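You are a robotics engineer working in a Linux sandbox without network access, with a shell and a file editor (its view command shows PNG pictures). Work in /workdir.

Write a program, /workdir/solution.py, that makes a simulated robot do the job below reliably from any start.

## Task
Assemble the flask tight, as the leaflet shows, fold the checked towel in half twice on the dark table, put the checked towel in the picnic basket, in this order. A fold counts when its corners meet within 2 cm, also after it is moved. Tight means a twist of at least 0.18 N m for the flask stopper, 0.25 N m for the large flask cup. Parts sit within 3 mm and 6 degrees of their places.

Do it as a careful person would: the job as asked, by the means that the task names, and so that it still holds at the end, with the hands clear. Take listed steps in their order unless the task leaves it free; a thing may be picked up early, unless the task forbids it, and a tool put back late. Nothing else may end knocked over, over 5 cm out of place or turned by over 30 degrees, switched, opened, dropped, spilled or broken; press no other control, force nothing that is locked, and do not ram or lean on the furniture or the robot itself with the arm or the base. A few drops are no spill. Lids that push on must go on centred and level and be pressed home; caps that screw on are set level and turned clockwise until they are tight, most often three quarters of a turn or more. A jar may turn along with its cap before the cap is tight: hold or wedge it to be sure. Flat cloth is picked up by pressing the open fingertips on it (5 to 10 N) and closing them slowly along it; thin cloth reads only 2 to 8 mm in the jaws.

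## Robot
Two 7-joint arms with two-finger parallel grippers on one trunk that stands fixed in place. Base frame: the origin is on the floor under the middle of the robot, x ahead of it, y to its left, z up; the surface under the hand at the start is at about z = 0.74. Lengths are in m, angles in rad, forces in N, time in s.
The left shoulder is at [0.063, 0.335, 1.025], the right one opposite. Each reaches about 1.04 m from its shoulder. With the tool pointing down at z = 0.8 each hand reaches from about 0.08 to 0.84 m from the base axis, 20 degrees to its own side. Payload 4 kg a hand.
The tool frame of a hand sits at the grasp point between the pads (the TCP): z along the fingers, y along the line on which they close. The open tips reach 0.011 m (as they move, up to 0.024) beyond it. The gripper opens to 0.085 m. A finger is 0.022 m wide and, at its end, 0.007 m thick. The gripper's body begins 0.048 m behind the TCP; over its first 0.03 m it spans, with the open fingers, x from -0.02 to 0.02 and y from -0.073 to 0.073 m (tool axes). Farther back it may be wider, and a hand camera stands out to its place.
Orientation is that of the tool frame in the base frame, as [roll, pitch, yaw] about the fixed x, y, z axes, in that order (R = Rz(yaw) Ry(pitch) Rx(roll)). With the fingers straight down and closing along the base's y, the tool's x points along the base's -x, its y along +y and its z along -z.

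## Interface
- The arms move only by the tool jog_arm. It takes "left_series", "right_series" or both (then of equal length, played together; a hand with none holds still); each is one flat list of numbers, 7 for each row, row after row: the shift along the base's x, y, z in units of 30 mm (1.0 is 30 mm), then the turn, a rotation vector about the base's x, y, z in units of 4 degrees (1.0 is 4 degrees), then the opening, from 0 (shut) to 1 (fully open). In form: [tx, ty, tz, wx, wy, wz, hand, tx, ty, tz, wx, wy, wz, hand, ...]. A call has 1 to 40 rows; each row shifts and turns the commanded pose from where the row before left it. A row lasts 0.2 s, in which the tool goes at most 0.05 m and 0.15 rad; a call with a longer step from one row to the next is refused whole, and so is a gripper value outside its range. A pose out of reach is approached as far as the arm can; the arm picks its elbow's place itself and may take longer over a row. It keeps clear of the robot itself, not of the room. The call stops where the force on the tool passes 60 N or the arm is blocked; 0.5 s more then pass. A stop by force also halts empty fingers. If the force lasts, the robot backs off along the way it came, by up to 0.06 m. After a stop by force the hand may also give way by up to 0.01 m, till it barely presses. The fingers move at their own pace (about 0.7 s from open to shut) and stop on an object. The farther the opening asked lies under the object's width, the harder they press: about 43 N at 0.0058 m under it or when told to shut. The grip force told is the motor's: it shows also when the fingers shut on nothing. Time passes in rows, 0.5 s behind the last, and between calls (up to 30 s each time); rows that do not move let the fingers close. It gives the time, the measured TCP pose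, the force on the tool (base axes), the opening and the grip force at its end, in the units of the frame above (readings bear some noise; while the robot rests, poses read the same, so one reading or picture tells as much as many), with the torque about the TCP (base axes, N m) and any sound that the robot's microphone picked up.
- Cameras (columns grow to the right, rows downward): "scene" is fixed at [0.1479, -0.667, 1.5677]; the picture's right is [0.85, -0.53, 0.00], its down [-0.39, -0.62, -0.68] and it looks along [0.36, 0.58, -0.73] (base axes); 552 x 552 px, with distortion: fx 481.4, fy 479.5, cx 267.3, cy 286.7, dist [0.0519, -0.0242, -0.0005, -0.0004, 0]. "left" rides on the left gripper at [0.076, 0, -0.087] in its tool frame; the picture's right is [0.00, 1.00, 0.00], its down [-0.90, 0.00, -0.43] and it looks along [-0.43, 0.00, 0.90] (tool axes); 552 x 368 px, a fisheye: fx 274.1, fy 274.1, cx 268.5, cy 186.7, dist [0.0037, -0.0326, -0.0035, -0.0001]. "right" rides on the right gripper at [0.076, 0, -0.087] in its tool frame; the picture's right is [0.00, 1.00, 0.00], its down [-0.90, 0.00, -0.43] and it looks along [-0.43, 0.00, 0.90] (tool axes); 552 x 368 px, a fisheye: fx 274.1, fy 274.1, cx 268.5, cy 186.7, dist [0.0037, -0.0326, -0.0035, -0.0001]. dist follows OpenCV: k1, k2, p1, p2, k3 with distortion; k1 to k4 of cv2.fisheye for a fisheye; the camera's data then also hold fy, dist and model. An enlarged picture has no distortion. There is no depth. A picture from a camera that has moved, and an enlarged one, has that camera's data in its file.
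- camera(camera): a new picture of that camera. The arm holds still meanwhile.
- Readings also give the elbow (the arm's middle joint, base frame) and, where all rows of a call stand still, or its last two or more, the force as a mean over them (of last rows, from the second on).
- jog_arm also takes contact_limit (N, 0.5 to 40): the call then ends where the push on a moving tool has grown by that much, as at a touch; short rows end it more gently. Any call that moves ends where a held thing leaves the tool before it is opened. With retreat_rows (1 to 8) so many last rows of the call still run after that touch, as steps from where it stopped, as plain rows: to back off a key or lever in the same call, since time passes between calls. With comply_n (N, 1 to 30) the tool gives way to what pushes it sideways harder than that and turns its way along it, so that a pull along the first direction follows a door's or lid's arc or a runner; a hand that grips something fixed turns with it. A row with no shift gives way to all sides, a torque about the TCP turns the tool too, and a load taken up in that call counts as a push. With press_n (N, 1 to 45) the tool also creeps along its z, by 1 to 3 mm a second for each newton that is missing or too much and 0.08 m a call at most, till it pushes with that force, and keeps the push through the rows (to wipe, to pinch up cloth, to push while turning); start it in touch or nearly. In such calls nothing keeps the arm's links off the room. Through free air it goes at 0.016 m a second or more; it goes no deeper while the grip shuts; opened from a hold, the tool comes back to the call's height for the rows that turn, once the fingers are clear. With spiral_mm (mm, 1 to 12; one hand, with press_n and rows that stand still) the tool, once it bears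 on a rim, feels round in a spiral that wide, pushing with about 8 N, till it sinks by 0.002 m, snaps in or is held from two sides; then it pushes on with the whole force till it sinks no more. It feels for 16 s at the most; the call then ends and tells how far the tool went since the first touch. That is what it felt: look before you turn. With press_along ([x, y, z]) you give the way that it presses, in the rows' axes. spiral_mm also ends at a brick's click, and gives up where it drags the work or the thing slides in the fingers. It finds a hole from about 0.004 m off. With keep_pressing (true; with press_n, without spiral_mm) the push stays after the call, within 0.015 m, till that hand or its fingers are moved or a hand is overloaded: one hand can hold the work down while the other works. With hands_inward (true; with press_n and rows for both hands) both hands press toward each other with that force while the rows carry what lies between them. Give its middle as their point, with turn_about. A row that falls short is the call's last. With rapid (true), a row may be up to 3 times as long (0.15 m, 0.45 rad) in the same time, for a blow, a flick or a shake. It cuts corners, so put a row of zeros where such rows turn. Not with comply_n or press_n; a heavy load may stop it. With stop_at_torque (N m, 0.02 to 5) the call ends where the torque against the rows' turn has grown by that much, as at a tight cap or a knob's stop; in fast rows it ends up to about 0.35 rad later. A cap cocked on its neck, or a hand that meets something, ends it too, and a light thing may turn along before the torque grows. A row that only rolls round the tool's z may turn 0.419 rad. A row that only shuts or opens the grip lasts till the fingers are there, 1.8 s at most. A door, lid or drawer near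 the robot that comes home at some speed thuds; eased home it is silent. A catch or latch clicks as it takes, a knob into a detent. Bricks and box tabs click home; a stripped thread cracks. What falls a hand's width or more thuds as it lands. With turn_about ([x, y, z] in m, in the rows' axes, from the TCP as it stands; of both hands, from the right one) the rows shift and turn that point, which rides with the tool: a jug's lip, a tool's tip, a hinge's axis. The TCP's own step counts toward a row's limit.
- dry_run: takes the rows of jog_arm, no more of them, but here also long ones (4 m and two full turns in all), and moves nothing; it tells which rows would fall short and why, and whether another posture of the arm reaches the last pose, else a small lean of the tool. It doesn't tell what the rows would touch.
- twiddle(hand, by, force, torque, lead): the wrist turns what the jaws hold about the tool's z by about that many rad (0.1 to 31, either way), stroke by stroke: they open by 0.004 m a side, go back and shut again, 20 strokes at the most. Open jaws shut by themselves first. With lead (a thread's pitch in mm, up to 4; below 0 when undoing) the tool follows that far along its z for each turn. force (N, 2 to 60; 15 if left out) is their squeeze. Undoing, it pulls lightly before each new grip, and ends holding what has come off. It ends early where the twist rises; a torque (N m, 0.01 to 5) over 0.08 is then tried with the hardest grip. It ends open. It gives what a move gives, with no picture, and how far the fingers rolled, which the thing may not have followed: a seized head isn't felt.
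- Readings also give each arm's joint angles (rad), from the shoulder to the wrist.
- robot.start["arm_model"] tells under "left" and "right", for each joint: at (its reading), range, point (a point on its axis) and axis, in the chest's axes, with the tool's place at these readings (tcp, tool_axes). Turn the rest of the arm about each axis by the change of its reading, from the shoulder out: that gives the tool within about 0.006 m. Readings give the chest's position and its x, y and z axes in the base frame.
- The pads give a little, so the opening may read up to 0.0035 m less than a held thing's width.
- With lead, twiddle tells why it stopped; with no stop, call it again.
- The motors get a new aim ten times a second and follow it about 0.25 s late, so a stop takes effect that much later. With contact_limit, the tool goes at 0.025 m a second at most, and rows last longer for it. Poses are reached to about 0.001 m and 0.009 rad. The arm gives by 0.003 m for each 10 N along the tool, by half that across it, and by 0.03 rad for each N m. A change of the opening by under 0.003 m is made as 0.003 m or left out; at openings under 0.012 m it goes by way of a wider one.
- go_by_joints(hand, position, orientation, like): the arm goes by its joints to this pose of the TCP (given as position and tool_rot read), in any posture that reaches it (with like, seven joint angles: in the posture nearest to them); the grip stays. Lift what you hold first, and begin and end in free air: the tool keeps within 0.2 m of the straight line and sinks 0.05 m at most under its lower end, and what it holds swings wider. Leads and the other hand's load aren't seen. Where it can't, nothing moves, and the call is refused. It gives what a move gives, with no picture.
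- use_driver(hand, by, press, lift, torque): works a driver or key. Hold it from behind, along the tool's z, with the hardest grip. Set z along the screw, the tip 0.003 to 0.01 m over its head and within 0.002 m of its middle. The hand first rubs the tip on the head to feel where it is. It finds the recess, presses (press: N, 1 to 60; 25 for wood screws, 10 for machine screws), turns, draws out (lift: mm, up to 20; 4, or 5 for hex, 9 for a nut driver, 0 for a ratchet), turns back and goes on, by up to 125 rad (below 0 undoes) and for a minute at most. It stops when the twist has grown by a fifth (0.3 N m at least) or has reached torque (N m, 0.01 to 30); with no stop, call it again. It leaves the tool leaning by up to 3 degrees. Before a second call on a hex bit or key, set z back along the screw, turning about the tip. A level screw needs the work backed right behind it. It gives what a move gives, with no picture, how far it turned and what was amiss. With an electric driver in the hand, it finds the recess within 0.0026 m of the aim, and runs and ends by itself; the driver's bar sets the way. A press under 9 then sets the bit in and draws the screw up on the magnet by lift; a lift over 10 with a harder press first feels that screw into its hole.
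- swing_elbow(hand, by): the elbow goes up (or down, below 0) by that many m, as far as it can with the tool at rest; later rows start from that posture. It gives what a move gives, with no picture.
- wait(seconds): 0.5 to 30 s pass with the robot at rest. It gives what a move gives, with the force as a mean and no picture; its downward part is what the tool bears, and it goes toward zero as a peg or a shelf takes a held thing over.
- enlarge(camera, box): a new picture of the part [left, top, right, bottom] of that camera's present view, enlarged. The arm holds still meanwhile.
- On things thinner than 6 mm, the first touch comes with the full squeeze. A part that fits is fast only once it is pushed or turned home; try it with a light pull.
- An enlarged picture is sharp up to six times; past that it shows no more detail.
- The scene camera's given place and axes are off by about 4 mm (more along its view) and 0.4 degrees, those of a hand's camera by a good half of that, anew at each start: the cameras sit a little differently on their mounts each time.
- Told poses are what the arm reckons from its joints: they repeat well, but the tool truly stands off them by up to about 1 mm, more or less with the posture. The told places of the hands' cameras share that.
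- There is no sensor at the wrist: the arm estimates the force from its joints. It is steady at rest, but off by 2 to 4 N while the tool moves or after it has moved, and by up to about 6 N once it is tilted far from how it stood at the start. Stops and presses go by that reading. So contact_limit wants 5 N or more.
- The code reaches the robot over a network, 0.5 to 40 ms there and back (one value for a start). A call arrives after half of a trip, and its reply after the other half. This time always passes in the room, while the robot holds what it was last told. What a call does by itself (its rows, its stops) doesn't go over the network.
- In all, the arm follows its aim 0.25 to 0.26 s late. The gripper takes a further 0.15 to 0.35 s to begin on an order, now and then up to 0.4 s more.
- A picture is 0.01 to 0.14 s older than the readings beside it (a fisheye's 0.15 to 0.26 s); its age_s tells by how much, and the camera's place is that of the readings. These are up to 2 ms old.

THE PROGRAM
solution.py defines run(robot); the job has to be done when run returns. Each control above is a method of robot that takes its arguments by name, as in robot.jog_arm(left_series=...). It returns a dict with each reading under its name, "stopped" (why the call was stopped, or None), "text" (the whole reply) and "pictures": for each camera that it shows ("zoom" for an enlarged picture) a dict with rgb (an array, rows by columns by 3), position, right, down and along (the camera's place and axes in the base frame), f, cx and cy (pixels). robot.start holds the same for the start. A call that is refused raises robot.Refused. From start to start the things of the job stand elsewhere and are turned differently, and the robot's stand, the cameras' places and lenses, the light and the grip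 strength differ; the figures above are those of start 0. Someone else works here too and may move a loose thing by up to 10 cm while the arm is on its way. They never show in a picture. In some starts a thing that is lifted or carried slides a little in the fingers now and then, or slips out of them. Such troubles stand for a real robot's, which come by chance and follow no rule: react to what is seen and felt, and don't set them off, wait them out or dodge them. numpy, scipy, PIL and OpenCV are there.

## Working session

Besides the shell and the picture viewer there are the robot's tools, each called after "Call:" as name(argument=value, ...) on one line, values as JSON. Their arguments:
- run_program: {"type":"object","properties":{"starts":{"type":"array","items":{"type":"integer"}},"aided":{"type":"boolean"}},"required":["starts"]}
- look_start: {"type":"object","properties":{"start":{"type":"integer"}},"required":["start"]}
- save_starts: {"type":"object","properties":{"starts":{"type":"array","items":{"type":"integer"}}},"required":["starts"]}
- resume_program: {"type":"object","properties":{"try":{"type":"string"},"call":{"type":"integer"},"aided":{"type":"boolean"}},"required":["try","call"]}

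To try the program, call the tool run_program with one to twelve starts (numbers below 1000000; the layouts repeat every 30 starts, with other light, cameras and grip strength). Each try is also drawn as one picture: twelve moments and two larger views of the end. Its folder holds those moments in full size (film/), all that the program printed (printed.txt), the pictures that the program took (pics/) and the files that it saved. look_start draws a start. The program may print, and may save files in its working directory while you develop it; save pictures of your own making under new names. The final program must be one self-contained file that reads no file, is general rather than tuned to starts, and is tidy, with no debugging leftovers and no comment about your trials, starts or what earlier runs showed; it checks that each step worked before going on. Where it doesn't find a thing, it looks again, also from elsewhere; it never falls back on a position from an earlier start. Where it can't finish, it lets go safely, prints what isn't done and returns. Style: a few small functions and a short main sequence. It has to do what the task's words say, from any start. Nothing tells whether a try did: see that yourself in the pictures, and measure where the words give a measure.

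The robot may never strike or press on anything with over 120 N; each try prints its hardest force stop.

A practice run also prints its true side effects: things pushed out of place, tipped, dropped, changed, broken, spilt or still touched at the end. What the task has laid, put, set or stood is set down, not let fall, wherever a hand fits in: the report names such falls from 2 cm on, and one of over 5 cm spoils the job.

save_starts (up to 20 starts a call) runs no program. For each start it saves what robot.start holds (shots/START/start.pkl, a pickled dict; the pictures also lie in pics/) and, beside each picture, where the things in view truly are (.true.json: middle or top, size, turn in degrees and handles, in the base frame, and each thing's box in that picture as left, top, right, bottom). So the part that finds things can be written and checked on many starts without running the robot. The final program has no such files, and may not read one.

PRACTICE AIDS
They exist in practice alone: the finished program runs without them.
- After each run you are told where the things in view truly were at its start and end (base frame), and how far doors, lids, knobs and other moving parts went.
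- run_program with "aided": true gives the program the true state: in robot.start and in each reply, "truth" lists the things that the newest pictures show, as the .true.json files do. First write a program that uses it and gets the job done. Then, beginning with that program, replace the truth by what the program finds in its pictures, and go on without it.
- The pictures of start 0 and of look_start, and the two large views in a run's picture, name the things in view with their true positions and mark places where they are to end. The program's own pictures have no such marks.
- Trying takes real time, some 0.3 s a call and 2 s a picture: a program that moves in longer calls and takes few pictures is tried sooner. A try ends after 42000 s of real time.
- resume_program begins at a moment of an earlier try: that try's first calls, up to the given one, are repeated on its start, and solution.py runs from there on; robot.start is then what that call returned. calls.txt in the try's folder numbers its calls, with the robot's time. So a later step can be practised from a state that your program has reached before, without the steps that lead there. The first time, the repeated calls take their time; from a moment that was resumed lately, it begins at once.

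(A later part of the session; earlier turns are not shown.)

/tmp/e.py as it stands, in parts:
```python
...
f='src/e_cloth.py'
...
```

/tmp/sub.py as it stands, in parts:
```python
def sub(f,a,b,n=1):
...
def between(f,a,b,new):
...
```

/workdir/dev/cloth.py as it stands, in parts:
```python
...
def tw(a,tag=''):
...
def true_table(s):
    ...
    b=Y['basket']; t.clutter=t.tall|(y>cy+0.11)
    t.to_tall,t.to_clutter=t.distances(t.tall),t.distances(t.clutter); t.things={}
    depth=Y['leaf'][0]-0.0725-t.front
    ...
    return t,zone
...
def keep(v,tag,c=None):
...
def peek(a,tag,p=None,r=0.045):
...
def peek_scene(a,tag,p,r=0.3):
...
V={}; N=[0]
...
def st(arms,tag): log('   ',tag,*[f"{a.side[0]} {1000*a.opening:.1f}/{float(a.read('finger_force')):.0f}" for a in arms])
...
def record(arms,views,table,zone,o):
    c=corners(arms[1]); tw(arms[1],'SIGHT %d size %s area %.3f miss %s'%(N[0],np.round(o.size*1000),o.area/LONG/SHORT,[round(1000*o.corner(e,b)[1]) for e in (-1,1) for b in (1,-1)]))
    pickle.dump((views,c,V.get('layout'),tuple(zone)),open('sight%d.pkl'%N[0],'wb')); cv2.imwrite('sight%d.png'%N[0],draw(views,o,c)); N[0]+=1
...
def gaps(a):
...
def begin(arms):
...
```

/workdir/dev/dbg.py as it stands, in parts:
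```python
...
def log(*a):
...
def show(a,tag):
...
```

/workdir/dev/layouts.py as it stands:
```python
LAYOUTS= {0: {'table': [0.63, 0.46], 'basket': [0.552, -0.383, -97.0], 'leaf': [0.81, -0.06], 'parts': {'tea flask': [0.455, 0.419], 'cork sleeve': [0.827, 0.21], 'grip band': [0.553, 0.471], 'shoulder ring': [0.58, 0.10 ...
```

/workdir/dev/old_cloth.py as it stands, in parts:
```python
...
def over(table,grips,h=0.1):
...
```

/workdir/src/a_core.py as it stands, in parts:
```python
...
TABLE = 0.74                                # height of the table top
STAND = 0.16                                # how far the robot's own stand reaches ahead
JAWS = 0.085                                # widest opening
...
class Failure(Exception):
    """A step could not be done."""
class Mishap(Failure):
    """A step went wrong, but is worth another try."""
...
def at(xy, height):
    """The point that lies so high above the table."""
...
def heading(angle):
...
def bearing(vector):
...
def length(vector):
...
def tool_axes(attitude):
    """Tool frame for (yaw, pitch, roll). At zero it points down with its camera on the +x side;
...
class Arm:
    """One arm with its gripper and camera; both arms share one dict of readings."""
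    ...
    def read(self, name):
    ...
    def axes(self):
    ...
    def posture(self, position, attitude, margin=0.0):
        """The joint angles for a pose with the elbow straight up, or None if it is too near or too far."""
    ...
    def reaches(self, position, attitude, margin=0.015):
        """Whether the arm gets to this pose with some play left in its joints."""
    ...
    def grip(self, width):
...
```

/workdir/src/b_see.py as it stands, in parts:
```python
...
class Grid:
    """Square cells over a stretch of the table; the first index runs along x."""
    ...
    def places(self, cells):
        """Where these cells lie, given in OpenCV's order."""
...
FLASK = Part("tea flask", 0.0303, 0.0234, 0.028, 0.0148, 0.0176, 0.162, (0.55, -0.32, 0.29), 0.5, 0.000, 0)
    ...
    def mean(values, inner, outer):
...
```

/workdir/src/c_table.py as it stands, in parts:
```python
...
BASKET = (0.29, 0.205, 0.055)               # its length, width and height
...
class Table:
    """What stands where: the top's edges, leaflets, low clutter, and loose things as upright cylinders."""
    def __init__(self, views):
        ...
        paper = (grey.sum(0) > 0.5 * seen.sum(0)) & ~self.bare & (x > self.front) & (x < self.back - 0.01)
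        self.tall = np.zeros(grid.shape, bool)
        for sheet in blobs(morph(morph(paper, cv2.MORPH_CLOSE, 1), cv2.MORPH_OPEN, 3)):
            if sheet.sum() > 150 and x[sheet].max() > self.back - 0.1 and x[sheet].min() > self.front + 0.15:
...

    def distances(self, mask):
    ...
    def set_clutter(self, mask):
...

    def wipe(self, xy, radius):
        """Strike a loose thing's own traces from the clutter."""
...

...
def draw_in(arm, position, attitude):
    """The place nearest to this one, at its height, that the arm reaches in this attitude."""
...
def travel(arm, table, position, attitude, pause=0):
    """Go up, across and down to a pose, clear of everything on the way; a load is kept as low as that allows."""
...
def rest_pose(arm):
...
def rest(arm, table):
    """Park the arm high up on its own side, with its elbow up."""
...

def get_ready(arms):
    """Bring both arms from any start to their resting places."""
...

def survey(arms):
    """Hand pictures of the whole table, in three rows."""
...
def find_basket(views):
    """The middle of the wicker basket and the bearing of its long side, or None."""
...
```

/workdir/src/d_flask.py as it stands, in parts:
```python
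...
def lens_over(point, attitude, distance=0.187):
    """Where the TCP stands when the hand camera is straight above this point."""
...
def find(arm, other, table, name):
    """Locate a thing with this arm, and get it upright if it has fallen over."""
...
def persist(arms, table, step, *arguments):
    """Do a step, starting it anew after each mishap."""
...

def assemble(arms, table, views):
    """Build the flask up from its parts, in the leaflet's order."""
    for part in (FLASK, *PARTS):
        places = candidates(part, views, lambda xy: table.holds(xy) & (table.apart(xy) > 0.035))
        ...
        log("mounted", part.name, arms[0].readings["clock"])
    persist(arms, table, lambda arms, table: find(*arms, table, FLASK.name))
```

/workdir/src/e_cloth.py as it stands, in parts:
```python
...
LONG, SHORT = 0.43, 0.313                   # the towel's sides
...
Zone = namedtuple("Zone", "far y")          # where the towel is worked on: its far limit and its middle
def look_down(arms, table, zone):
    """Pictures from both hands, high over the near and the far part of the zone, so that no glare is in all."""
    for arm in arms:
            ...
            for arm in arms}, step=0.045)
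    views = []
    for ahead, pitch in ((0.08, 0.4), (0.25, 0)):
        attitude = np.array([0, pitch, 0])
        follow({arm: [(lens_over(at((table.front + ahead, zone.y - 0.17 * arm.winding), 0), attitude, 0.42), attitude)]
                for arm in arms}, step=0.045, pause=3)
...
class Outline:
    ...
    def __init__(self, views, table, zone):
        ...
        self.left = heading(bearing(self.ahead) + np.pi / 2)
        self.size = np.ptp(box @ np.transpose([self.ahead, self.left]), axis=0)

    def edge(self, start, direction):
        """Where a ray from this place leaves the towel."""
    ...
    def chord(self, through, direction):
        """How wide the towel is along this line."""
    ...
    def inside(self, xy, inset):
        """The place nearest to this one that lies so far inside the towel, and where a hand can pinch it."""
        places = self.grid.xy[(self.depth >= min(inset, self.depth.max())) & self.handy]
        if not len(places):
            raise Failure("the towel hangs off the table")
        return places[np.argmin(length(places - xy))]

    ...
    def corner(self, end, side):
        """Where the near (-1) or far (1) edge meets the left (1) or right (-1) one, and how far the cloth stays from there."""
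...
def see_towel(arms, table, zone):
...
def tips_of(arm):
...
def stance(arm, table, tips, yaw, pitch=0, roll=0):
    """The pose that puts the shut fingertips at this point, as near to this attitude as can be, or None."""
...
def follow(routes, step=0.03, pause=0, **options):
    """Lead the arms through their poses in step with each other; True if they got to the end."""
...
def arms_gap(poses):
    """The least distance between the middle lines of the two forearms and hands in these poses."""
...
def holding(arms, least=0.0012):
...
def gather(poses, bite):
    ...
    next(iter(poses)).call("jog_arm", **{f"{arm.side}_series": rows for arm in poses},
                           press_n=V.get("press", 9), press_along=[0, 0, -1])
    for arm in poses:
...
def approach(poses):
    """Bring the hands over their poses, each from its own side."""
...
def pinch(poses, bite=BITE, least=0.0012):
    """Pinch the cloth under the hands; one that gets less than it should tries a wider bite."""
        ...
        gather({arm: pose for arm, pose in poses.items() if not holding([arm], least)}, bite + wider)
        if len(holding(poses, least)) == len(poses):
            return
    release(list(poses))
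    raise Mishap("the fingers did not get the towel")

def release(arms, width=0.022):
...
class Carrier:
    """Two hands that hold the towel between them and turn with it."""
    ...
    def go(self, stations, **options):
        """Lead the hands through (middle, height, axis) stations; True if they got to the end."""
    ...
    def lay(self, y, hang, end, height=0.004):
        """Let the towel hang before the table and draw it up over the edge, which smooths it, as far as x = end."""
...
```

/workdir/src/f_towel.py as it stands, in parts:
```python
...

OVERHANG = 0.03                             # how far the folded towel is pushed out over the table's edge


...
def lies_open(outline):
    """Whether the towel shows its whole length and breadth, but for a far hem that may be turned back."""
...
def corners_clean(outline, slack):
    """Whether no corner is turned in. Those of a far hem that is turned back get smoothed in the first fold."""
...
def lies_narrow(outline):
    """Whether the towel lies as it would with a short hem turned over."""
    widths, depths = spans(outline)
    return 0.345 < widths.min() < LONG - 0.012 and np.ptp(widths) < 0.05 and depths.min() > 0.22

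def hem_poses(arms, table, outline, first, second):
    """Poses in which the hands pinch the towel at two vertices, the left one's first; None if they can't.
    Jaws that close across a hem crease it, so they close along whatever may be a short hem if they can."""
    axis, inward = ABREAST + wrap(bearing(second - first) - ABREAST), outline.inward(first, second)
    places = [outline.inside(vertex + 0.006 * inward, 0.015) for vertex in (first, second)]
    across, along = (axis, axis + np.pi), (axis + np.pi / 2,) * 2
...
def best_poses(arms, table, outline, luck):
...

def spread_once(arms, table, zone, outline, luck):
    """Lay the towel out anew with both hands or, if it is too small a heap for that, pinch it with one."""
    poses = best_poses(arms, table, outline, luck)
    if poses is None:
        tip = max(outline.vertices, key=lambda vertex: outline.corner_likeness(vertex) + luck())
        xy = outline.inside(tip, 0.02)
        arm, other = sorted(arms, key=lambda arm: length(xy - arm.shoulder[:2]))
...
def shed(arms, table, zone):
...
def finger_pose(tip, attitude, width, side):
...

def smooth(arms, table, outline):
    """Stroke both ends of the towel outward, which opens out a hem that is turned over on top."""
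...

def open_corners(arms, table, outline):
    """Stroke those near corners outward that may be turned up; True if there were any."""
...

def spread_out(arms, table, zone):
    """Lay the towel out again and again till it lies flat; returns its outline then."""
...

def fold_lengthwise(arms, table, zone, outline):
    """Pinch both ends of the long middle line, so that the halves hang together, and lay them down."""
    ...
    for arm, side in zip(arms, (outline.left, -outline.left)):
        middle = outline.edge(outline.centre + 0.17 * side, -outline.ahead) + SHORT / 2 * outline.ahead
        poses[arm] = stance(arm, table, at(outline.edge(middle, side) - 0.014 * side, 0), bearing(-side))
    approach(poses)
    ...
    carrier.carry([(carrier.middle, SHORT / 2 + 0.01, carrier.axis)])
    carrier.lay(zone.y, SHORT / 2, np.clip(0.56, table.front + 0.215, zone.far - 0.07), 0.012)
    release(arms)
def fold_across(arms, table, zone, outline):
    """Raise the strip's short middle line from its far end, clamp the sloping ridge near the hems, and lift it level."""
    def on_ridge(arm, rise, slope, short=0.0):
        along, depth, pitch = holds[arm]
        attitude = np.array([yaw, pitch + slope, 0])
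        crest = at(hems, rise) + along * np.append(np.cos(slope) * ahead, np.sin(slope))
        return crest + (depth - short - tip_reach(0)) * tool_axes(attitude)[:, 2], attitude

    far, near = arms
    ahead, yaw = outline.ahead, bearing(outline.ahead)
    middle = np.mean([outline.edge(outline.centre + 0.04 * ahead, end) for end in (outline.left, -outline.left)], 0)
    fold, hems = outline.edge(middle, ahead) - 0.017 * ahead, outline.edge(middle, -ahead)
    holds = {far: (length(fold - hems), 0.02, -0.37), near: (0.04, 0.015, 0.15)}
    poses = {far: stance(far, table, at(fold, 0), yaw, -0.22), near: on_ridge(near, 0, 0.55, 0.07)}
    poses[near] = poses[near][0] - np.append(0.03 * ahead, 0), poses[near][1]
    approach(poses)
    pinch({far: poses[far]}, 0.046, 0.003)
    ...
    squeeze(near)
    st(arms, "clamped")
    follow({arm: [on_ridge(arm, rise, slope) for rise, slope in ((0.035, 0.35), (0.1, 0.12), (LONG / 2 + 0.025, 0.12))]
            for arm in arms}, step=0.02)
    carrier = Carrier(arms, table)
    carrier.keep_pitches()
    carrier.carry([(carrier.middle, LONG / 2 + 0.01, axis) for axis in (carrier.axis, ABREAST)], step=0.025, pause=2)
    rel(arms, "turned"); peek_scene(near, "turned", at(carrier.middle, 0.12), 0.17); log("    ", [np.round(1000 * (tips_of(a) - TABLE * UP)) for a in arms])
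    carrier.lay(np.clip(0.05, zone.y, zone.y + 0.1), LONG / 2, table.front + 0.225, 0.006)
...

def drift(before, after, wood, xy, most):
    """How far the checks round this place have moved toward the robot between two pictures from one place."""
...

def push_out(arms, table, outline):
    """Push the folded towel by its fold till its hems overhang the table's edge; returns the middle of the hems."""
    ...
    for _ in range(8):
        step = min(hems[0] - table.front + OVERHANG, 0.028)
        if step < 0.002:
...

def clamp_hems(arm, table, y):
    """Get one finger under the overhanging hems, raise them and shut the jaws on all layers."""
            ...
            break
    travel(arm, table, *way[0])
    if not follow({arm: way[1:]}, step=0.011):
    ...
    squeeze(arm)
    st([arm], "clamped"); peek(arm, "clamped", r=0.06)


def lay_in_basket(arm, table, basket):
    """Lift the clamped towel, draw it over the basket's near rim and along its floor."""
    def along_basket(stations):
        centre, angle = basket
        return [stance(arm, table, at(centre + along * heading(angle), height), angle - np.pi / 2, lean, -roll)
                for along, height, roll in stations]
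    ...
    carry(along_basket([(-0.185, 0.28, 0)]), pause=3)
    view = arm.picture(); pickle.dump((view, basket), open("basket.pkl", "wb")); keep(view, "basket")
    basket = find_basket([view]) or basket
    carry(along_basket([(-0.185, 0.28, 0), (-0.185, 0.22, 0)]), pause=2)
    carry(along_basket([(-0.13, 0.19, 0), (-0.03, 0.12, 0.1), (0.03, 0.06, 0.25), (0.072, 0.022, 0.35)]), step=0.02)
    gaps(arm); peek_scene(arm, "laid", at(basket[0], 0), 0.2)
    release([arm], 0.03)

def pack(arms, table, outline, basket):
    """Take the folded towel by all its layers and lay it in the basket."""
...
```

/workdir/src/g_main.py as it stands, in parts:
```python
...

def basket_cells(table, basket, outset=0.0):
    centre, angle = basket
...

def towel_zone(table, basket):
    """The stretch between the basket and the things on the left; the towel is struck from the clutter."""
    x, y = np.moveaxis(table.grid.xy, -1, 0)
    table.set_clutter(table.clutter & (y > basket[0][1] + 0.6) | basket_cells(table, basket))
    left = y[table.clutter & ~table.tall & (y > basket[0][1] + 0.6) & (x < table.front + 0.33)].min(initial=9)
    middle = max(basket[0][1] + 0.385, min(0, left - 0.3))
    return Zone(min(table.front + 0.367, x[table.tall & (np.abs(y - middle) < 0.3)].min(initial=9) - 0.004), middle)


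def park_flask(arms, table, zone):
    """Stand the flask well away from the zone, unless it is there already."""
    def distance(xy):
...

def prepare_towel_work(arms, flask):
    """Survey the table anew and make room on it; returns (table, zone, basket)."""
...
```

```bash
cd /workdir && cp src/f_towel.py dev/old_f_074.py && cp src/g_main.py dev/old_g_074.py && cp src/e_cloth.py dev/old_e_074.py && cat dev/sub.py && cat > /tmp/ed.py <<'E'
exec(open('/workdir/dev/sub.py').read())
E_='src/e_cloth.py'; F='src/f_towel.py'; G='src/g_main.py'
sub(E_,'''        self.size = np.ptp(box @ np.transpose([self.ahead, self.left]), axis=0)
''','''        self.size = np.ptp(box @ np.transpose([self.ahead, self.left]), axis=0)
        self.folded = 0.88 * self.size.prod() < self.area < 0.56 * LONG * SHORT
''')
sub(E_,'''        if not len(places):
            raise Failure("the towel hangs off the table")
''','''        if not len(places):
            return self.inside(xy, inset - 0.01) if inset > 0.01 else xy
''')
sub(F,'''depths.min() > 0.22''','''np.median(depths) > 0.24''')
sub(F,'''    Jaws that close across a hem crease it, so they close along whatever may be a short hem if they can."""''',
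'''    Jaws that close across a hem crease it, so they close along whatever may be a short hem if they can.
    A folded towel is pinched farther in, which takes its top layer only."""''')
sub(F,'''outline.inside(vertex + 0.006 * inward, 0.015)''','''outline.inside(vertex + 0.006 * inward, 0.035 if outline.folded else 0.015)''')
between(F,'def spread_once(','    if poses is None:','''def end_poses(arms, table, outline, side):
    """Poses for both hands at the ends of the left (1) or the right (-1) short hem, or None."""
    corners = [outline.corner(end, side)[0] for end in (side, -side)]
    return hem_poses(arms, table, outline, *corners) or hem_poses(arms, table, outline, *corners[::-1])


def spread_once(arms, table, zone, outline, luck, by_end):
    """Lay the towel out anew with both hands or, if it is too small a heap for that, pinch it with one."""
    poses = by_end and end_poses(arms, table, outline, by_end) or best_poses(arms, table, outline, luck)
''')
sub(F,'''        xy = outline.inside(tip, 0.02)''','''        xy = outline.inside(tip, 0.035 if outline.folded else 0.02)''')
between(F,'def smooth(','def open_corners','''def smooth(arms, table, outline, depths):
    """Stroke both ends of the towel outward at these distances from its near edge, to open a hem that is turned over."""
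    for arm, outward in zip(arms, (outline.left, -outline.left)):
        hem = outline.edge(outline.centre + 0.13 * outward, -outline.ahead)
        for inner in (hem + depth * outline.ahead for depth in depths):
            stroke(arm, table, outline.edge(inner, outward) - (LONG - outline.chord(inner, outward) + 0.028) * outward, outward)


''')
between(F,'def spread_out(','def fold_lengthwise','''def spread_out(arms, table, zone, dice):
    """Lay the towel out again and again till it lies flat; returns its outline then."""
    stroked, smoothings = False, 0
    for done in range(40):
        try:
            outline = see_towel(arms, table, zone)
            is_open, narrow = lies_open(outline), lies_narrow(outline)
            if is_open and not stroked and open_corners(arms, table, outline):
                stroked = True
            elif is_open and corners_clean(outline, min(0.009 + 0.0004 * done, 0.014)):
                return outline
            elif narrow and not stroked:
                smooth(arms, table, outline, np.arange(0.02, 0.2, 0.04) if smoothings % 2 else (0.19, 0.11, 0.025))
                stroked, smoothings = True, smoothings + 1
            else:
                stroked, by_end = False, dice.choice((1, -1)) if narrow and smoothings % 4 == 0 else 0
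                spread_once(arms, table, zone, outline, lambda: 0.03 * min(done, 12) * dice.normal(), by_end)
        except Mishap as mishap:
            print(f"{mishap}; trying again")
            log("MISHAP", mishap)
        shed(arms, table, zone)
    raise Failure("the towel would not lie flat")


''')
sub(F,'''        middle = outline.edge(outline.centre + 0.17 * side, -outline.ahead) + SHORT / 2 * outline.ahead
''','''        middle = outline.edge(outline.centre + 0.17 * side, -outline.ahead) + (SHORT / 2 - CREEP) * outline.ahead
''')
sub(F,'''OVERHANG = 0.03                             # how far the folded towel is pushed out over the table's edge
''','''CREEP = 0.002                               # how far the first fold's crest rolls while it is laid down
DRAG = 0.0045                               # how far a hand's pinch draws the cloth toward that hand's side
''')
between(F,'    far, near = arms\n','    holds = {far','''    far, near = arms if zone.y > -0.03 else arms[::-1]
    middle = np.mean([outline.edge(outline.centre + 0.04 * outline.ahead, end) for end in (outline.left, -outline.left)], 0)
    fold = outline.edge(middle, outline.ahead) - 0.017 * outline.ahead - far.winding * DRAG * outline.left
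    hems = outline.edge(middle, -outline.ahead)
    ahead, yaw = (fold - hems) / length(fold - hems), bearing(fold - hems)
''')
sub(F,'''    def on_ridge(arm, rise, slope, short=0.0):
''','''    def on_ridge(arm, rise, slope, short=0.0, back=0.0):
''')
sub(F,'''crest = at(hems, rise) + along''','''crest = at(hems - back * ahead, rise) + along''')
sub(F,'''    poses = {far: stance(far, table, at(fold, 0), yaw, -0.22), near: on_ridge(near, 0, 0.55, 0.07)}
    poses[near] = poses[near][0] - np.append(0.03 * ahead, 0), poses[near][1]
''','''    poses = {far: stance(far, table, at(fold, 0), yaw, -0.22), near: on_ridge(near, 0, 0.55, 0.07, 0.03)}
''')
sub(F,'''    st(arms, "clamped")
    follow({arm: [on_ridge(arm, rise, slope) for rise, slope in ((0.035, 0.35), (0.1, 0.12), (LONG / 2 + 0.025, 0.12))]
            for arm in arms}, step=0.02)
''','''    st(arms, "clamped")
    if near.opening > 0.007:
        release(arms, 0.04)
        raise Mishap("the ridge of the second fold came out double")
    stations = (0.035, 0.35), (0.1, 0.12), (LONG / 2 + 0.025, 0.12, 0, max(hems[0] - 0.45, 0))
    follow({arm: [on_ridge(arm, *station) for station in stations] for arm in arms}, step=0.02)
''')
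sub(F,'''def drift(before''','''def fits(outline, depth, width, slack):
    """Whether the towel is a rectangle of this size, with nothing sticking out by more than the slack."""
    log("    fits", outline.size - (depth, width), outline.area / (depth * width))
    excess = outline.size - (depth, width)
    return -0.01 < excess.min() and excess.max() < slack and abs(outline.area / (depth * width) - 1) < 2.2 * slack


def fold_twice(arms, table, zone, dice, slack):
    """Spread the towel out and fold it in half both ways; returns its outline then."""
    fold_lengthwise(arms, table, zone, spread_out(arms, table, zone, dice))
    outline = see_towel(arms, table, zone); gaps(arms[0])
    if not fits(outline, SHORT / 2, LONG, slack + 0.004):
        raise Mishap("the first fold came out askew")
    fold_across(arms, table, zone, outline)
    outline = see_towel(arms, table, zone); gaps(arms[0]); peek_scene(arms[0], "f2", at(outline.centre, 0), 0.15)
    if not fits(outline, LONG / 2 + 0.002, SHORT / 2, slack):
        raise Mishap("the second fold came out askew")
    return outline


def drift(before''')
E
python3 /tmp/ed.py; sed -n '/^def drift/,$p' src/f_towel.py | head -5
```

```text
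def sub(f,a,b,n=1):
    f='/workdir/'+f; s=open(f).read(); assert s.count(a)>=1,(f,a); assert n==0 or s.count(a)==n,(f,a,s.count(a)); open(f,'w').write(s.replace(a,b))
def between(f,a,b,new):
    f='/workdir/'+f; s=open(f).read(); i=s.index(a); j=s.index(b,i+1) if b else len(s); open(f,'w').write(s[:i]+new+s[j:])
def drift(before, after, wood, xy, most):
    """How far the checks round this place have moved toward the robot between two pictures from one place."""
    points = Grid(xy - [most + 0.03, 0.038], xy + [0.03, 0.038], 0.001).level(0.006)
    first, second = (tones(sample(view, points), wood)[..., 1] for view in (before, after))
    _, match, _, (column, row) = cv2.minMaxLoc(cv2.matchTemplate(second, first[-55:-5, 8:-8], cv2.TM_CCOEFF_NORMED))
```

```bash
cd /workdir && cat > /tmp/ed.py <<'E'
exec(open('/workdir/dev/sub.py').read())
C='src/c_table.py'; E_='src/e_cloth.py'; F='src/f_towel.py'; G='src/g_main.py'
sub(F,'''abs(outline.area / (depth * width) - 1) < 2.2 * slack''','''-0.05 < outline.area / (depth * width) - 1 < 1.5 * slack''')
sub(F,'slack + 0.004):','slack + 0.008):')
sub(C,'''        self.tall = np.zeros(grid.shape, bool)
''','''        self.tall, self.walls, self.basket = np.zeros(grid.shape, bool), np.zeros(grid.shape, bool), None
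''')
sub(C,'''    def wipe(self''','''    def set_basket(self, basket):
        """Note where the basket stands; its walls count as clutter."""
        others, self.basket = self.clutter & ~self.walls, basket
        self.walls = self.in_basket(self.grid.xy) & ~self.in_basket(self.grid.xy, 0.012)
        self.set_clutter(others | self.walls)

    def in_basket(self, xy, inset=0.0):
        centre, angle = self.basket
        offsets = (xy - centre) @ np.transpose([heading(angle), heading(angle + np.pi / 2)])
        return np.all(np.abs(offsets) < np.divide(BASKET[:2], 2) - inset, -1)

    def wipe(self''')
sub(E_,'''    """Pictures from both hands, high over the near and the far part of the zone, so that no glare is in all."""''',
'''    """Pictures from these hands, high over the near and the far part of the zone, so that no glare is in all."""''')
sub(E_,'''    views = []
    for ahead, pitch in''','''    views, apart = [], 0.17 * (len(arms) - 1)
    for ahead, pitch in''')
sub(E_,'zone.y - 0.17 * arm.winding','zone.y - apart * arm.winding')
sub(E_,'''        if len(holding(poses, least)) == len(poses):
            return
    release(list(poses))
''','''        if holding(poses, 0.015):
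            break
        if len(holding(poses, least)) == len(poses):
            return
    release(list(poses), 0.035)
''')
sub(E_,'press_n=V.get("press", 9)','press_n=9')
sub(F,'''def push_out(arms, table, outline):''','''def push_out(arms, table, outline, overhang):''')
sub(F,'table.front + OVERHANG','table.front + overhang')
between(F,'def clamp_hems(','    travel(arm, table, *way[0])','''def clamp_hems(arm, table, y, roll, dip):
    """Get one finger under the overhanging hems, raise them and shut the jaws on all layers."""
    def lower_tip(out, height, width=JAWS):
        return finger_pose(at((table.front - out, y), height), attitude, width, -1)

    for lean in (0, 0.15, 0.3, 0.45):
        attitude = np.array([np.pi / 2, -lean, -roll])
        way = [lower_tip(*place) for place in ((0.045, 0.1), (0.042, 0), (0.034, -0.9 * dip), (0.006, -dip),
                                               (0.006, -0.7 * dip), (0.01, -0.3 * dip), (0.008, 0.003))]
        if all(arm.reaches(*pose, 0.005) for pose in way):
            break
''')
between(F,'    st([arm], "clamped"); peek','def lay_in_basket','''    st([arm], "clamped"); peek(arm, "clamped", r=0.06)
    if not holding([arm], 0.0036):
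        release([arm], 0.04)
        raise Mishap("the jaws missed a layer of the towel")


''')
sub(F,'def lay_in_basket(arm, table, basket):','def lay_in_basket(arm, table):')
sub(F,'        centre, angle = basket\n','        centre, angle = table.basket\n')
sub(F,'''    view = arm.picture(); pickle.dump((view, basket), open("basket.pkl", "wb")); keep(view, "basket")
    basket = find_basket([view]) or basket
''','''    table.set_basket(find_basket([arm.picture()]) or table.basket)
''')
sub(F,'at(basket[0], 0), 0.2)','at(table.basket[0], 0), 0.2)')
between(F,'def pack(',None,'''def see_basket(arms, table):
    """The towel's outline as seen from above the basket and the share of it that lies inside, or (None, 0)."""
    rest(arms[0], table)
    (x, y), _ = table.basket
    try:
        outline = see_towel(arms[1:], table, Zone(x + BASKET[0] / 2 + 0.04, y))
    except Mishap:
        return None, 0
    return outline, table.in_basket(outline.grid.xy[outline.mask]).mean()


def pack(arms, table, outline, slack):
    """Take the folded towel by all its layers and lay it in the basket; the robot's stand may leave little room for that."""
    left, right = arms
    overhang, roll, dip = (0.03, 0.7, 0.036) if table.front > STAND + 0.09 else (0.026, 0.55, 0.02)
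    hems = push_out(arms, table, outline, overhang)
    rest(left, table)
    clamp_hems(right, table, hems[1], roll, dip)
    lay_in_basket(right, table)
    outline, inside = see_basket(arms, table)
    log("    inside", inside); gaps(left); peek_scene(left, "end", at(table.basket[0], 0), 0.2)
    if inside < 0.98 or not fits(outline, LONG / 2 + 0.002, SHORT / 2, slack):
        raise Mishap("the towel does not lie folded in the basket")


def fetch(arms, table, zone):
    """Bring the towel back to the zone if it is still held or lies in the basket."""
    shed(arms, table, zone)
    outline, inside = see_basket(arms, table)
    if inside > 0.15:
        poses = {arms[1]: stance(arms[1], table, at(outline.inside(outline.centre, 0.03), 0.008), table.basket[1] - np.pi / 2)}
        approach(poses)
        pinch(poses)
        shed(arms, table, zone)
''')
between(G,'def basket_cells','def park_flask','''def towel_zone(table, basket):
    """The stretch between the basket and the things on the left; the towel is struck from the clutter."""
    x, y = np.moveaxis(table.grid.xy, -1, 0)
    table.set_clutter(table.clutter & (y > basket[0][1] + 0.6))
    left = y[table.clutter & ~table.tall & (x < table.front + 0.33)].min(initial=9)
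    middle = max(basket[0][1] + 0.385, min(0, left - 0.3))
    table.set_basket(basket)
    return Zone(min(table.front + 0.367, x[table.tall & (np.abs(y - middle) < 0.3)].min(initial=9) - 0.004), middle)


''')
between(G,'def prepare_towel_work',None,'''def make_room(arms, flask):
    """Survey the table anew and clear a zone on it for the towel; returns (table, zone)."""
    for _ in range(3):
        views = survey(arms)
        table, basket = Table(views), find_basket(views)
        pickle.dump(views, open("survey2.pkl", "wb"))
        if basket:
            table.parts[FLASK.name], table.things[FLASK.name] = flask.part, flask
            table.wipe(flask.xy, FLASK.radius)
            zone = towel_zone(table, basket)
            log("zone", zone, table.front, table.back, basket, "true", true_table(V["layout"])[1], LAYOUTS[V["layout"]]["table"], LAYOUTS[V["layout"]]["basket"])
            rest_both(arms, table)
            persist(arms, table, park_flask, zone)
            log("parked", table.things[FLASK.name].xy, arms[0].readings["clock"])
            rest_both(arms, table)
            pickle.dump((table, zone), open("table.pkl", "wb"))
            return table, zone
    raise Failure("the basket is nowhere to be seen")


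def fold_and_pack(arms, table, zone):
    """Fold the towel and lay it in the basket, beginning anew whenever a check fails."""
    dice = np.random.default_rng(0)
    for attempt in range(8):
        slack = 0.011 + 0.001 * attempt
        try:
            if attempt:
                fetch(arms, table, zone)
            pack(arms, table, fold_twice(arms, table, zone, dice, slack), slack + 0.02)
            return rest_both(arms, table)
        except Mishap as mishap:
            print(f"{mishap}; beginning the towel anew")
            log("REDO", mishap)
    raise Failure("the towel kept coming out askew")


def hands_off(arms):
    """Lower what a hand still holds till it touches something, let go, and draw the hand back."""
    for arm in arms:
        arm.resync()
        if arm.width == 0:
            arm.go(at(arm.aim, min(arm.aim[2] - TABLE, 0.03)), contact_limit=6)
        arm.grip(JAWS)
        arm.go(arm.aim - 0.1 * arm.axes[:, 2])


def run(robot):
    readings = dict(robot.start)
    arms = Arm(robot, "left", readings), Arm(robot, "right", readings)
    to_do = "assemble the flask, fold the towel, put it in the basket"
    begin(arms)
    try:
        get_ready(arms)
        flask = assemble(arms)
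        to_do = "fold the towel, put it in the basket"
        fold_and_pack(arms, *make_room(arms, flask))
    except (Failure, robot.Refused) as failure:
        log("FAILED", failure); show(arms[0], "end"); show(arms[1], "end")
        hands_off(arms)
        print(f"Not done: {to_do} ({failure}).")
''')
sub(C,'''def get_ready(arms):''','''def rest_both(arms, table):
    for arm in arms:
        rest(arm, table)


def get_ready(arms):''')
D='src/d_flask.py'
sub(D,'''def assemble(arms, table, views):
    """Build the flask up from its parts, in the leaflet's order."""
''','''def assemble(arms):
    """Build the flask up from its parts, in the leaflet's order; returns it as it stands then."""
    views = survey(arms)
    pickle.dump(views, open("survey.pkl", "wb"))
    table = Table(views)
''')
sub(D,'''    persist(arms, table, lambda arms, table: find(*arms, table, FLASK.name))''','''    flask = persist(arms, table, lambda arms, table: find(*arms, table, FLASK.name))
    rest_both(arms, table)
    return flask''')
sub('dev/cloth.py',"c=corners(arms[1]); tw(arms[1],","c=corners(arms[-1]); tw(arms[-1],")
sub('dev/cloth.py',"t.to_tall,t.to_clutter=t.distances(t.tall),t.distances(t.clutter); t.things={}","t.to_tall,t.to_clutter=t.distances(t.tall),t.distances(t.clutter); t.things={}; t.walls=t.tall&False; t.set_basket((np.array(b[:2]),np.radians(b[2]+90)))")
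E
python3 /tmp/ed.py && ./mk.sh dev/layouts.py dev/cloth.py && echo ok
cat > dev/mock.py <<'E'
# kinematic mock: runs folds and pack on every layout and reports rows that my arm model cannot reach
import sys,numpy as np,types
sys.path.insert(0,'/workdir'); import solution as S
from scipy.spatial.transform import Rotation
for n in ('log','show','st','rel','peek','peek_scene','gaps','mark','keep','record'): setattr(S,n,lambda *a,**k:None)
PROB=[]
class M(S.Arm):
    def __init__(s,side,pair):
        s.side=side; s.winding=-1 if side=='left' else 1; s.shoulder=np.array([0.06,-0.33*s.winding,1.025]); s.width=S.JAWS; s.load=None; s.pair=pair; pair.append(s)
        s.aim,s.attitude=S.rest_pose(s); s.attitude=np.array(s.attitude,float)
    position=property(lambda s:s.aim); axes=property(lambda s:S.tool_axes(s.attitude)); opening=property(lambda s:max(s.width,0.0041))
    def read(s,n): return {'finger_force':30,'joint angles':np.zeros(7)}[n]
    def resync(s): pass
    def picture(s): return None
    def call(s,*a,**k): return {}
def play(paths,**o):
    import traceback; where=[f.name for f in traceback.extract_stack()][1:-1]; where='>'.join(w for w in where if w not in('follow','go','carry','<module>','lift'))
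    n=max(map(len,paths.values())); worst={}
    for k in range(n):
        for a,p in paths.items():
            a.aim,a.attitude=p[min(k,len(p)-1)]
            span=S.length(a.aim-0.31*S.tool_axes(a.attitude)[:,2]-a.shoulder); j=a.posture(a.aim,a.attitude)
            if j is None: worst[a.side+' reach']=max(worst.get(a.side+' reach',0),round(max(0.245-span,span-0.735),3)); worst[a.side+' span']=round(span,2)
            elif not a.reaches(a.aim,a.attitude,0): worst[a.side+' joint']=np.round(j[5:],1).tolist()
            elif j[5]<0.1: worst[a.side+' q6']=round(j[5],2)
        if all(a.posture(a.aim,a.attitude) is not None for a in a.pair):
            g=S.arms_gap({b:(b.aim,b.attitude) for b in a.pair})
            if g<0.135: worst['gap']=min(worst.get('gap',9),round(g,3))
    if worst: PROB.append((where,worst))
    return True
S.play=play
class Rect(S.Outline):
    def __init__(s,centre,size,table,zone):
        s.grid=g=S.Grid(centre-0.3,centre+0.3,0.002); s.mask=np.all(np.abs(g.xy-centre)<np.array(size)/2,-1)
        s.depth=(S.ndimage.distance_transform_edt(s.mask)-S.ndimage.distance_transform_edt(~s.mask))*0.002
        s.centre,s.ahead,s.left,s.size=centre,np.array([1.,0]),np.array([0,1.]),np.array(size); s.area=s.size.prod(); s.folded=False
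        x=g.xy[...,0]; s.handy=(x>table.front+0.03)&(x<zone.far-0.05)
S.drift=lambda b,a,w,xy,most:np.array([-most,0]); S.wood_colour=lambda v:0; S.find_basket=lambda v:None
def one(s,dy=0):
    t,z=S.true_table(s); z=S.Zone(z.far,z.y+dy); pair=[]; arms=M('left',pair),M('right',pair); PROB.clear()
    try:
        S.look_down(arms,t,z); o=Rect(np.array([z.far-0.035-0.14,z.y]),(0.29,0.43),t,z)
        p=S.hem_poses(arms,t,o,o.corner(-1,1)[0],o.corner(-1,-1)[0])
        if p is None: PROB.append(('near hem',None))
        else:
            S.approach(p); S.follow({a:[q] for a,q in p.items()}); S.pinch(p); c=S.Carrier(arms,t); c.span=0.4; c.carry([(c.middle,0.2,S.ABREAST),(np.array([t.front+0.13,z.y]),0.38,S.ABREAST)]); c.lay(z.y,S.SHORT,z.far-0.035); S.release(arms); S.look_down(arms,t,z)
        for side in (1,-1):
            if S.end_poses(arms,t,o,side) is None: PROB.append(('end %d'%side,None))
        S.fold_lengthwise(arms,t,z,o); m=np.mean([S.tips_of(a)[:2] for a in arms],0); S.look_down(arms,t,z)
        S.fold_across(arms,t,z,Rect(m-[0.066,0],(0.1565,0.43),t,z)); m=np.mean([S.tips_of(a)[:2] for a in arms],0); S.look_down(arms,t,z)
        S.see_basket=lambda arms,t:(S.rest(arms[0],t),S.look_down(arms[1:],t,S.Zone(0,t.basket[0][1])),(Rect(m,(0.217,0.1565),t,z),1))[2]
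        S.pack(arms,t,Rect(m-[0.095,0],(0.217,0.1565),t,z),0.02); S.rest_both(arms,t)
    except S.Failure as f:
        import traceback; PROB.append(('FAIL',str(f),[x.name for x in traceback.extract_tb(f.__traceback__)][1:]))
    print(s,'front %.2f far %.2f y %.2f'%(t.front,z.far,z.y),*PROB,sep='\n     ' if len(PROB)>1 else ' ')
for a in sys.argv[1:] or range(30): one(*[f(v) for f,v in zip((int,float),str(a).split(':'))])
E
time python3 dev/mock.py 2>&1 | cut -c1-200
```

```text
ok
0
     front 0.37 far 0.74 y 0.00
     ('one>fold_across', {'right q6': np.float64(-0.59)})
     ('one>fold_across>grip', {'right q6': np.float64(-0.59)})
     ('one>fold_across', {'right q6': np.float64(-0.46), 'gap': np.float64(0.124), 'left joint': [2.1, -0.6]})
     ('one>fold_across', {'gap': np.float64(0.12)})
     ('one>pack>clamp_hems', {'right q6': np.float64(-0.66)})
1
     front 0.27 far 0.64 y -0.03
     ('one>fold_across', {'right q6': np.float64(-0.63)})
     ('one>fold_across>grip', {'right q6': np.float64(-0.63)})
     ('one>fold_across', {'right q6': np.float64(-0.48), 'left joint': [2.0, -0.6]})
     ('one>fold_across', {'gap': np.float64(0.12)})
     ('one>pack>push_out', {'left q6': np.float64(-0.33)})
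     ('one>pack>push_out', {'left q6': np.float64(-0.35)})
     ('one>pack>push_out', {'left q6': np.float64(-0.37)})
     ('one>pack>push_out', {'left q6': np.float64(-0.36)})
2
     front 0.32 far 0.68 y 0.00
     ('one>fold_across', {'right q6': np.float64(-0.61)})
     ('one>fold_across>grip', {'right q6': np.float64(-0.61)})
     ('one>fold_across', {'right q6': np.float64(-0.48), 'gap': np.float64(0.134)})
     ('one>fold_across', {'gap': np.float64(0.126)})
     ('one>pack>push_out', {'left q6': np.float64(-0.33)})
3
     front 0.27 far 0.64 y 0.04
     ('one>fold_across', {'right q6': np.float64(-0.61)})
     ('one>fold_across>grip', {'right q6': np.float64(-0.61)})
     ('one>fold_across', {'gap': np.float64(0.123)})
     ('one>fold_across', {'gap': np.float64(0.123)})
     ('one>pack>push_out', {'left q6': np.float64(-0.33)})
     ('one>pack>push_out', {'left q6': np.float64(-0.35)})
     ('one>pack>push_out', {'left q6': np.float64(-0.37)})
     ('one>pack>push_out', {'left q6': np.float64(-0.36)})
4
     front 0.32 far 0.69 y 0.00
     ('one>fold_across', {'right q6': np.float64(-0.61)})
     ('one>fold_across>grip', {'right q6': np.float64(-0.61)})
     ('one>fold_across', {'right q6': np.float64(-0.48), 'gap': np.float64(0.134)})
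     ('one>fold_across', {'gap': np.float64(0.126)})
     ('one>pack>push_out', {'left q6': np.float64(-0.33)})
5
     front 0.32 far 0.69 y 0.03
     ('one>fold_across', {'right q6': np.float64(-0.61)})
     ('one>fold_across>grip', {'right q6': np.float64(-0.61)})
     ('one>fold_across', {'gap': np.float64(0.128)})
     ('one>fold_across', {'gap': np.float64(0.126)})
     ('one>pack>push_out', {'left q6': np.float64(-0.33)})
6
     front 0.32 far 0.66 y 0.00
     ('one>fold_across', {'right q6': np.float64(-0.61)})
     ('one>fold_across>grip', {'right q6': np.float64(-0.61)})
     ('one>fold_across', {'right q6': np.float64(-0.48), 'gap': np.float64(0.134)})
     ('one>fold_across', {'gap': np.float64(0.126)})
     ('one>pack>push_out', {'left q6': np.float64(-0.33)})
7
     front 0.37 far 0.74 y 0.02
     ('one>fold_across', {'right q6': np.float64(-0.59)})
     ('one>fold_across>grip', {'right q6': np.float64(-0.59)})
     ('one>fold_across', {'gap': np.float64(0.123), 'left joint': [2.0, -0.6]})
     ('one>fold_across', {'gap': np.float64(0.117)})
     ('one>pack>clamp_hems', {'right q6': np.float64(-0.66)})
8
     front 0.32 far 0.69 y 0.07
     ('one>fold_across', {'gap': np.float64(0.115)})
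     ('one>fold_across', {'gap': np.float64(0.115)})
     ('one>pack>push_out', {'left q6': np.float64(-0.3)})
     ('one>pack>push_out', {'left q6': np.float64(-0.32)})
     ('one>pack>push_out', {'left q6': np.float64(-0.31)})
9
     front 0.32 far 0.69 y 0.00
     ('one>fold_across', {'right q6': np.float64(-0.61)})
     ('one>fold_across>grip', {'right q6': np.float64(-0.61)})
     ('one>fold_across', {'right q6': np.float64(-0.48), 'gap': np.float64(0.134)})
     ('one>fold_across', {'gap': np.float64(0.126)})
     ('one>pack>push_out', {'left q6': np.float64(-0.33)})
10
     front 0.32 far 0.63 y 0.14
     ('one>fold_across', {'gap': np.float64(0.093)})
     ('one>fold_across', {'gap': np.float64(0.093)})
     ('one>pack>push_out', {'left q6': np.float64(-0.25)})
     ('one>pack>push_out', {'left q6': np.float64(-0.29)})
     ('one>pack>push_out', {'left q6': np.float64(-0.33)})
     ('one>pack>push_out', {'left q6': np.float64(-0.25)})
11
     front 0.32 far 0.69 y 0.00
     ('one>fold_across', {'right q6': np.float64(-0.61)})
     ('one>fold_across>grip', {'right q6': np.float64(-0.61)})
     ('one>fold_across', {'right q6': np.float64(-0.48), 'gap': np.float64(0.134)})
     ('one>fold_across', {'gap': np.float64(0.126)})
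     ('one>pack>push_out', {'left q6': np.float64(-0.33)})
12
     front 0.27 far 0.63 y 0.00
     ('one>fold_across', {'right q6': np.float64(-0.61)})
     ('one>fold_across>grip', {'right q6': np.float64(-0.61)})
     ('one>fold_across', {'right q6': np.float64(-0.49), 'gap': np.float64(0.134)})
     ('one>fold_across', {'gap': np.float64(0.126)})
     ('one>pack>push_out', {'left q6': np.float64(-0.33)})
     ('one>pack>push_out', {'left q6': np.float64(-0.35)})
     ('one>pack>push_out', {'left q6': np.float64(-0.37)})
     ('one>pack>push_out', {'left q6': np.float64(-0.36)})
13
     front 0.37 far 0.70 y 0.10
     ('one>fold_across', {'gap': np.float64(0.099)})
     ('one>fold_across', {'gap': np.float64(0.099)})
     ('one>pack>push_out', {'left q6': np.float64(-0.25)})
     ('one>pack>push_out', {'left q6': np.float64(-0.27)})
     ('one>pack>push_out', {'left q6': np.float64(-0.25)})
14
     front 0.32 far 0.69 y 0.01
     ('one>fold_across', {'right q6': np.float64(-0.61)})
     ('one>fold_across>grip', {'right q6': np.float64(-0.61)})
     ('one>fold_across', {'right q6': np.float64(-0.49), 'gap': np.float64(0.132)})
     ('one>fold_across', {'gap': np.float64(0.126)})
     ('one>pack>push_out', {'left q6': np.float64(-0.33)})
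15
     front 0.37 far 0.72 y 0.00
     ('one>fold_across', {'right q6': np.float64(-0.59)})
     ('one>fold_across>grip', {'right q6': np.float64(-0.59)})
     ('one>fold_across', {'right q6': np.float64(-0.46), 'gap': np.float64(0.124), 'left joint': [2.1, -0.6]})
     ('one>fold_across', {'gap': np.float64(0.12)})
     ('one>pack>clamp_hems', {'right q6': np.float64(-0.66)})
16
     front 0.27 far 0.64 y 0.00
     ('one>fold_across', {'right q6': np.float64(-0.61)})
     ('one>fold_across>grip', {'right q6': np.float64(-0.61)})
     ('one>fold_across', {'right q6': np.float64(-0.48), 'gap': np.float64(0.134)})
     ('one>fold_across', {'gap': np.float64(0.126)})
     ('one>pack>push_out', {'left q6': np.float64(-0.33)})
     ('one>pack>push_out', {'left q6': np.float64(-0.35)})
     ('one>pack>push_out', {'left q6': np.float64(-0.37)})
     ('one>pack>push_out', {'left q6': np.float64(-0.36)})
17
     front 0.27 far 0.64 y 0.00
     ('one>fold_across', {'right q6': np.float64(-0.61)})
     ('one>fold_across>grip', {'right q6': np.float64(-0.61)})
     ('one>fold_across', {'right q6': np.float64(-0.48), 'gap': np.float64(0.134)})
     ('one>fold_across', {'gap': np.float64(0.126)})
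     ('one>pack>push_out', {'left q6': np.float64(-0.33)})
     ('one>pack>push_out', {'left q6': np.float64(-0.35)})
     ('one>pack>push_out', {'left q6': np.float64(-0.37)})
     ('one>pack>push_out', {'left q6': np.float64(-0.36)})
18
     front 0.32 far 0.67 y 0.00
     ('one>fold_across', {'right q6': np.float64(-0.61)})
     ('one>fold_across>grip', {'right q6': np.float64(-0.61)})
     ('one>fold_across', {'right q6': np.float64(-0.48), 'gap': np.float64(0.134)})
     ('one>fold_across', {'gap': np.float64(0.126)})
     ('one>pack>push_out', {'left q6': np.float64(-0.33)})
19
     front 0.27 far 0.59 y 0.00
     ('one>fold_across', {'right q6': np.float64(-0.64)})
     ('one>fold_across>grip', {'right q6': np.float64(-0.64)})
     ('one>fold_across', {'right q6': np.float64(-0.52)})
     ('one>fold_across', {'gap': np.float64(0.126)})
     ('one>pack>push_out', {'left q6': np.float64(-0.33)})
     ('one>pack>push_out', {'left q6': np.float64(-0.35)})
     ('one>pack>push_out', {'left q6': np.float64(-0.37)})
     ('one>pack>push_out', {'left q6': np.float64(-0.36)})
20
     front 0.32 far 0.69 y 0.00
     ('one>fold_across', {'right q6': np.float64(-0.61)})
     ('one>fold_across>grip', {'right q6': np.float64(-0.61)})
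     ('one>fold_across', {'right q6': np.float64(-0.48), 'gap': np.float64(0.134)})
     ('one>fold_across', {'gap': np.float64(0.126)})
     ('one>pack>push_out', {'left q6': np.float64(-0.33)})
21
     front 0.32 far 0.69 y -0.18
     ('one>fold_across', {'gap': np.float64(0.084)})
     ('one>fold_across', {'gap': np.float64(0.084)})
     ('one>pack>clamp_hems', {'right q6': np.float64(-0.73)})
     ('one>pack>clamp_hems>grip', {'right q6': np.float64(-0.75)})
     ('one>pack>lay_in_basket', {'right q6': np.float64(-0.67)})
     ('one>pack><lambda>>look_down', {'right reach': np.float64(0.035), 'right span': np.float64(0.77)})
     ('one>rest_both>rest>travel', {'right reach': np.float64(0.016), 'right span': np.float64(0.75), 'right joint': [2.1, 0.9]})
22
     front 0.42 far 0.79 y 0.00
     ('one>fold_across', {'right q6': np.float64(-0.54)})
     ('one>fold_across>grip', {'right q6': np.float64(-0.54)})
     ('one>fold_across', {'left reach': np.float64(0.007), 'left span': np.float64(0.74)})
     ('one>fold_across', {'gap': np.float64(0.117)})
     ('one>pack>clamp_hems', {'right q6': np.float64(-0.62)})
23
     front 0.32 far 0.67 y 0.00
     ('one>fold_across', {'right q6': np.float64(-0.61)})
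     ('one>fold_across>grip', {'right q6': np.float64(-0.61)})
     ('one>fold_across', {'right q6': np.float64(-0.48), 'gap': np.float64(0.134)})
     ('one>fold_across', {'gap': np.float64(0.126)})
     ('one>pack>push_out', {'left q6': np.float64(-0.33)})
24
     front 0.32 far 0.69 y 0.00
     ('one>fold_across', {'right q6': np.float64(-0.61)})
     ('one>fold_across>grip', {'right q6': np.float64(-0.61)})
     ('one>fold_across', {'right q6': np.float64(-0.48), 'gap': np.float64(0.134)})
     ('one>fold_across', {'gap': np.float64(0.126)})
     ('one>pack>push_out', {'left q6': np.float64(-0.33)})
25
     front 0.27 far 0.64 y 0.00
     ('one>fold_across', {'right q6': np.float64(-0.61)})
     ('one>fold_across>grip', {'right q6': np.float64(-0.61)})
     ('one>fold_across', {'right q6': np.float64(-0.48), 'gap': np.float64(0.134)})
     ('one>fold_across', {'gap': np.float64(0.126)})
     ('one>pack>push_out', {'left q6': np.float64(-0.33)})
     ('one>pack>push_out', {'left q6': np.float64(-0.35)})
     ('one>pack>push_out', {'left q6': np.float64(-0.37)})
     ('one>pack>push_out', {'left q6': np.float64(-0.36)})
26
     front 0.27 far 0.63 y 0.00
     ('one>fold_across', {'right q6': np.float64(-0.61)})
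     ('one>fold_across>grip', {'right q6': np.float64(-0.61)})
     ('one>fold_across', {'right q6': np.float64(-0.48), 'gap': np.float64(0.134)})
     ('one>fold_across', {'gap': np.float64(0.126)})
     ('one>pack>push_out', {'left q6': np.float64(-0.33)})
     ('one>pack>push_out', {'left q6': np.float64(-0.35)})
     ('one>pack>push_out', {'left q6': np.float64(-0.37)})
     ('one>pack>push_out', {'left q6': np.float64(-0.36)})
27
     front 0.37 far 0.69 y 0.00
     ('one>fold_across', {'right q6': np.float64(-0.59)})
     ('one>fold_across>grip', {'right q6': np.float64(-0.59)})
     ('one>fold_across', {'right q6': np.float64(-0.46), 'gap': np.float64(0.124), 'left joint': [2.1, -0.6]})
     ('one>fold_across', {'gap': np.float64(0.12)})
     ('one>pack>clamp_hems', {'right q6': np.float64(-0.66)})
28
     front 0.32 far 0.69 y 0.00
     ('one>fold_across', {'right q6': np.float64(-0.61)})
     ('one>fold_across>grip', {'right q6': np.float64(-0.61)})
     ('one>fold_across', {'right q6': np.float64(-0.48), 'gap': np.float64(0.134)})
     ('one>fold_across', {'gap': np.float64(0.126)})
     ('one>pack>push_out', {'left q6': np.float64(-0.33)})
29
     front 0.22 far 0.59 y 0.00
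     ('one>fold_across', {'right q6': np.float64(-0.65)})
     ('one>fold_across>grip', {'right q6': np.float64(-0.65)})
     ('one>fold_across', {'right q6': np.float64(-0.52)})
     ('one>fold_across', {'gap': np.float64(0.126)})
     ('one>pack>push_out', {'left q6': np.float64(-0.37)})
     ('one>pack>push_out', {'left q6': np.float64(-0.39)})
     ('one>pack>push_out', {'left q6': np.float64(-0.41)})
     ('one>pack>push_out', {'left q6': np.float64(-0.39)})
real	0m21.205s
user	0m20.954s
sys	0m0.287s
```

```bash
cd /workdir && cat > /tmp/ed.py <<'E'
exec(open('/workdir/dev/sub.py').read())
E_='src/e_cloth.py'; F='src/f_towel.py'
sub(E_,'''        follow({arm: [(lens_over(at((table.front + ahead, zone.y - apart * arm.winding), 0), attitude, 0.42), attitude)]
                for arm in arms}, step=0.045, pause=3)
''','''        places = {arm: lens_over(at((table.front + ahead, zone.y - apart * arm.winding), 0), attitude, 0.42) for arm in arms}
        follow({arm: [(draw_in(arm, place, attitude), attitude)] for arm, place in places.items()}, step=0.045, pause=3)
''')
sub(F,'np.clip(0.56, table.front + 0.215, zone.far - 0.07)','np.clip(0.56, table.front + 0.2, zone.far - 0.07)')
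sub(F,'max(hems[0] - 0.45, 0)','max(hems[0] - 0.42, 0)')
sub('dev/mock.py',"            elif j[5]<0.1: worst[a.side+' q6']=round(j[5],2)\n","")
sub('dev/mock.py',"g<0.135","g<0.09")
sub('dev/mock.py',"    print(s,","    if PROB: print(s,")
E
python3 /tmp/ed.py && ./mk.sh dev/layouts.py dev/cloth.py && python3 dev/mock.py 2>&1 | cut -c1-200 | head -30
```

```text
1 front 0.27 far 0.64 y -0.03 ('one>fold_across', {'left joint': [2.0, -0.6]})
21
     front 0.32 far 0.69 y -0.18
     ('one>fold_across', {'gap': np.float64(0.084)})
     ('one>fold_across', {'gap': np.float64(0.084)})
```

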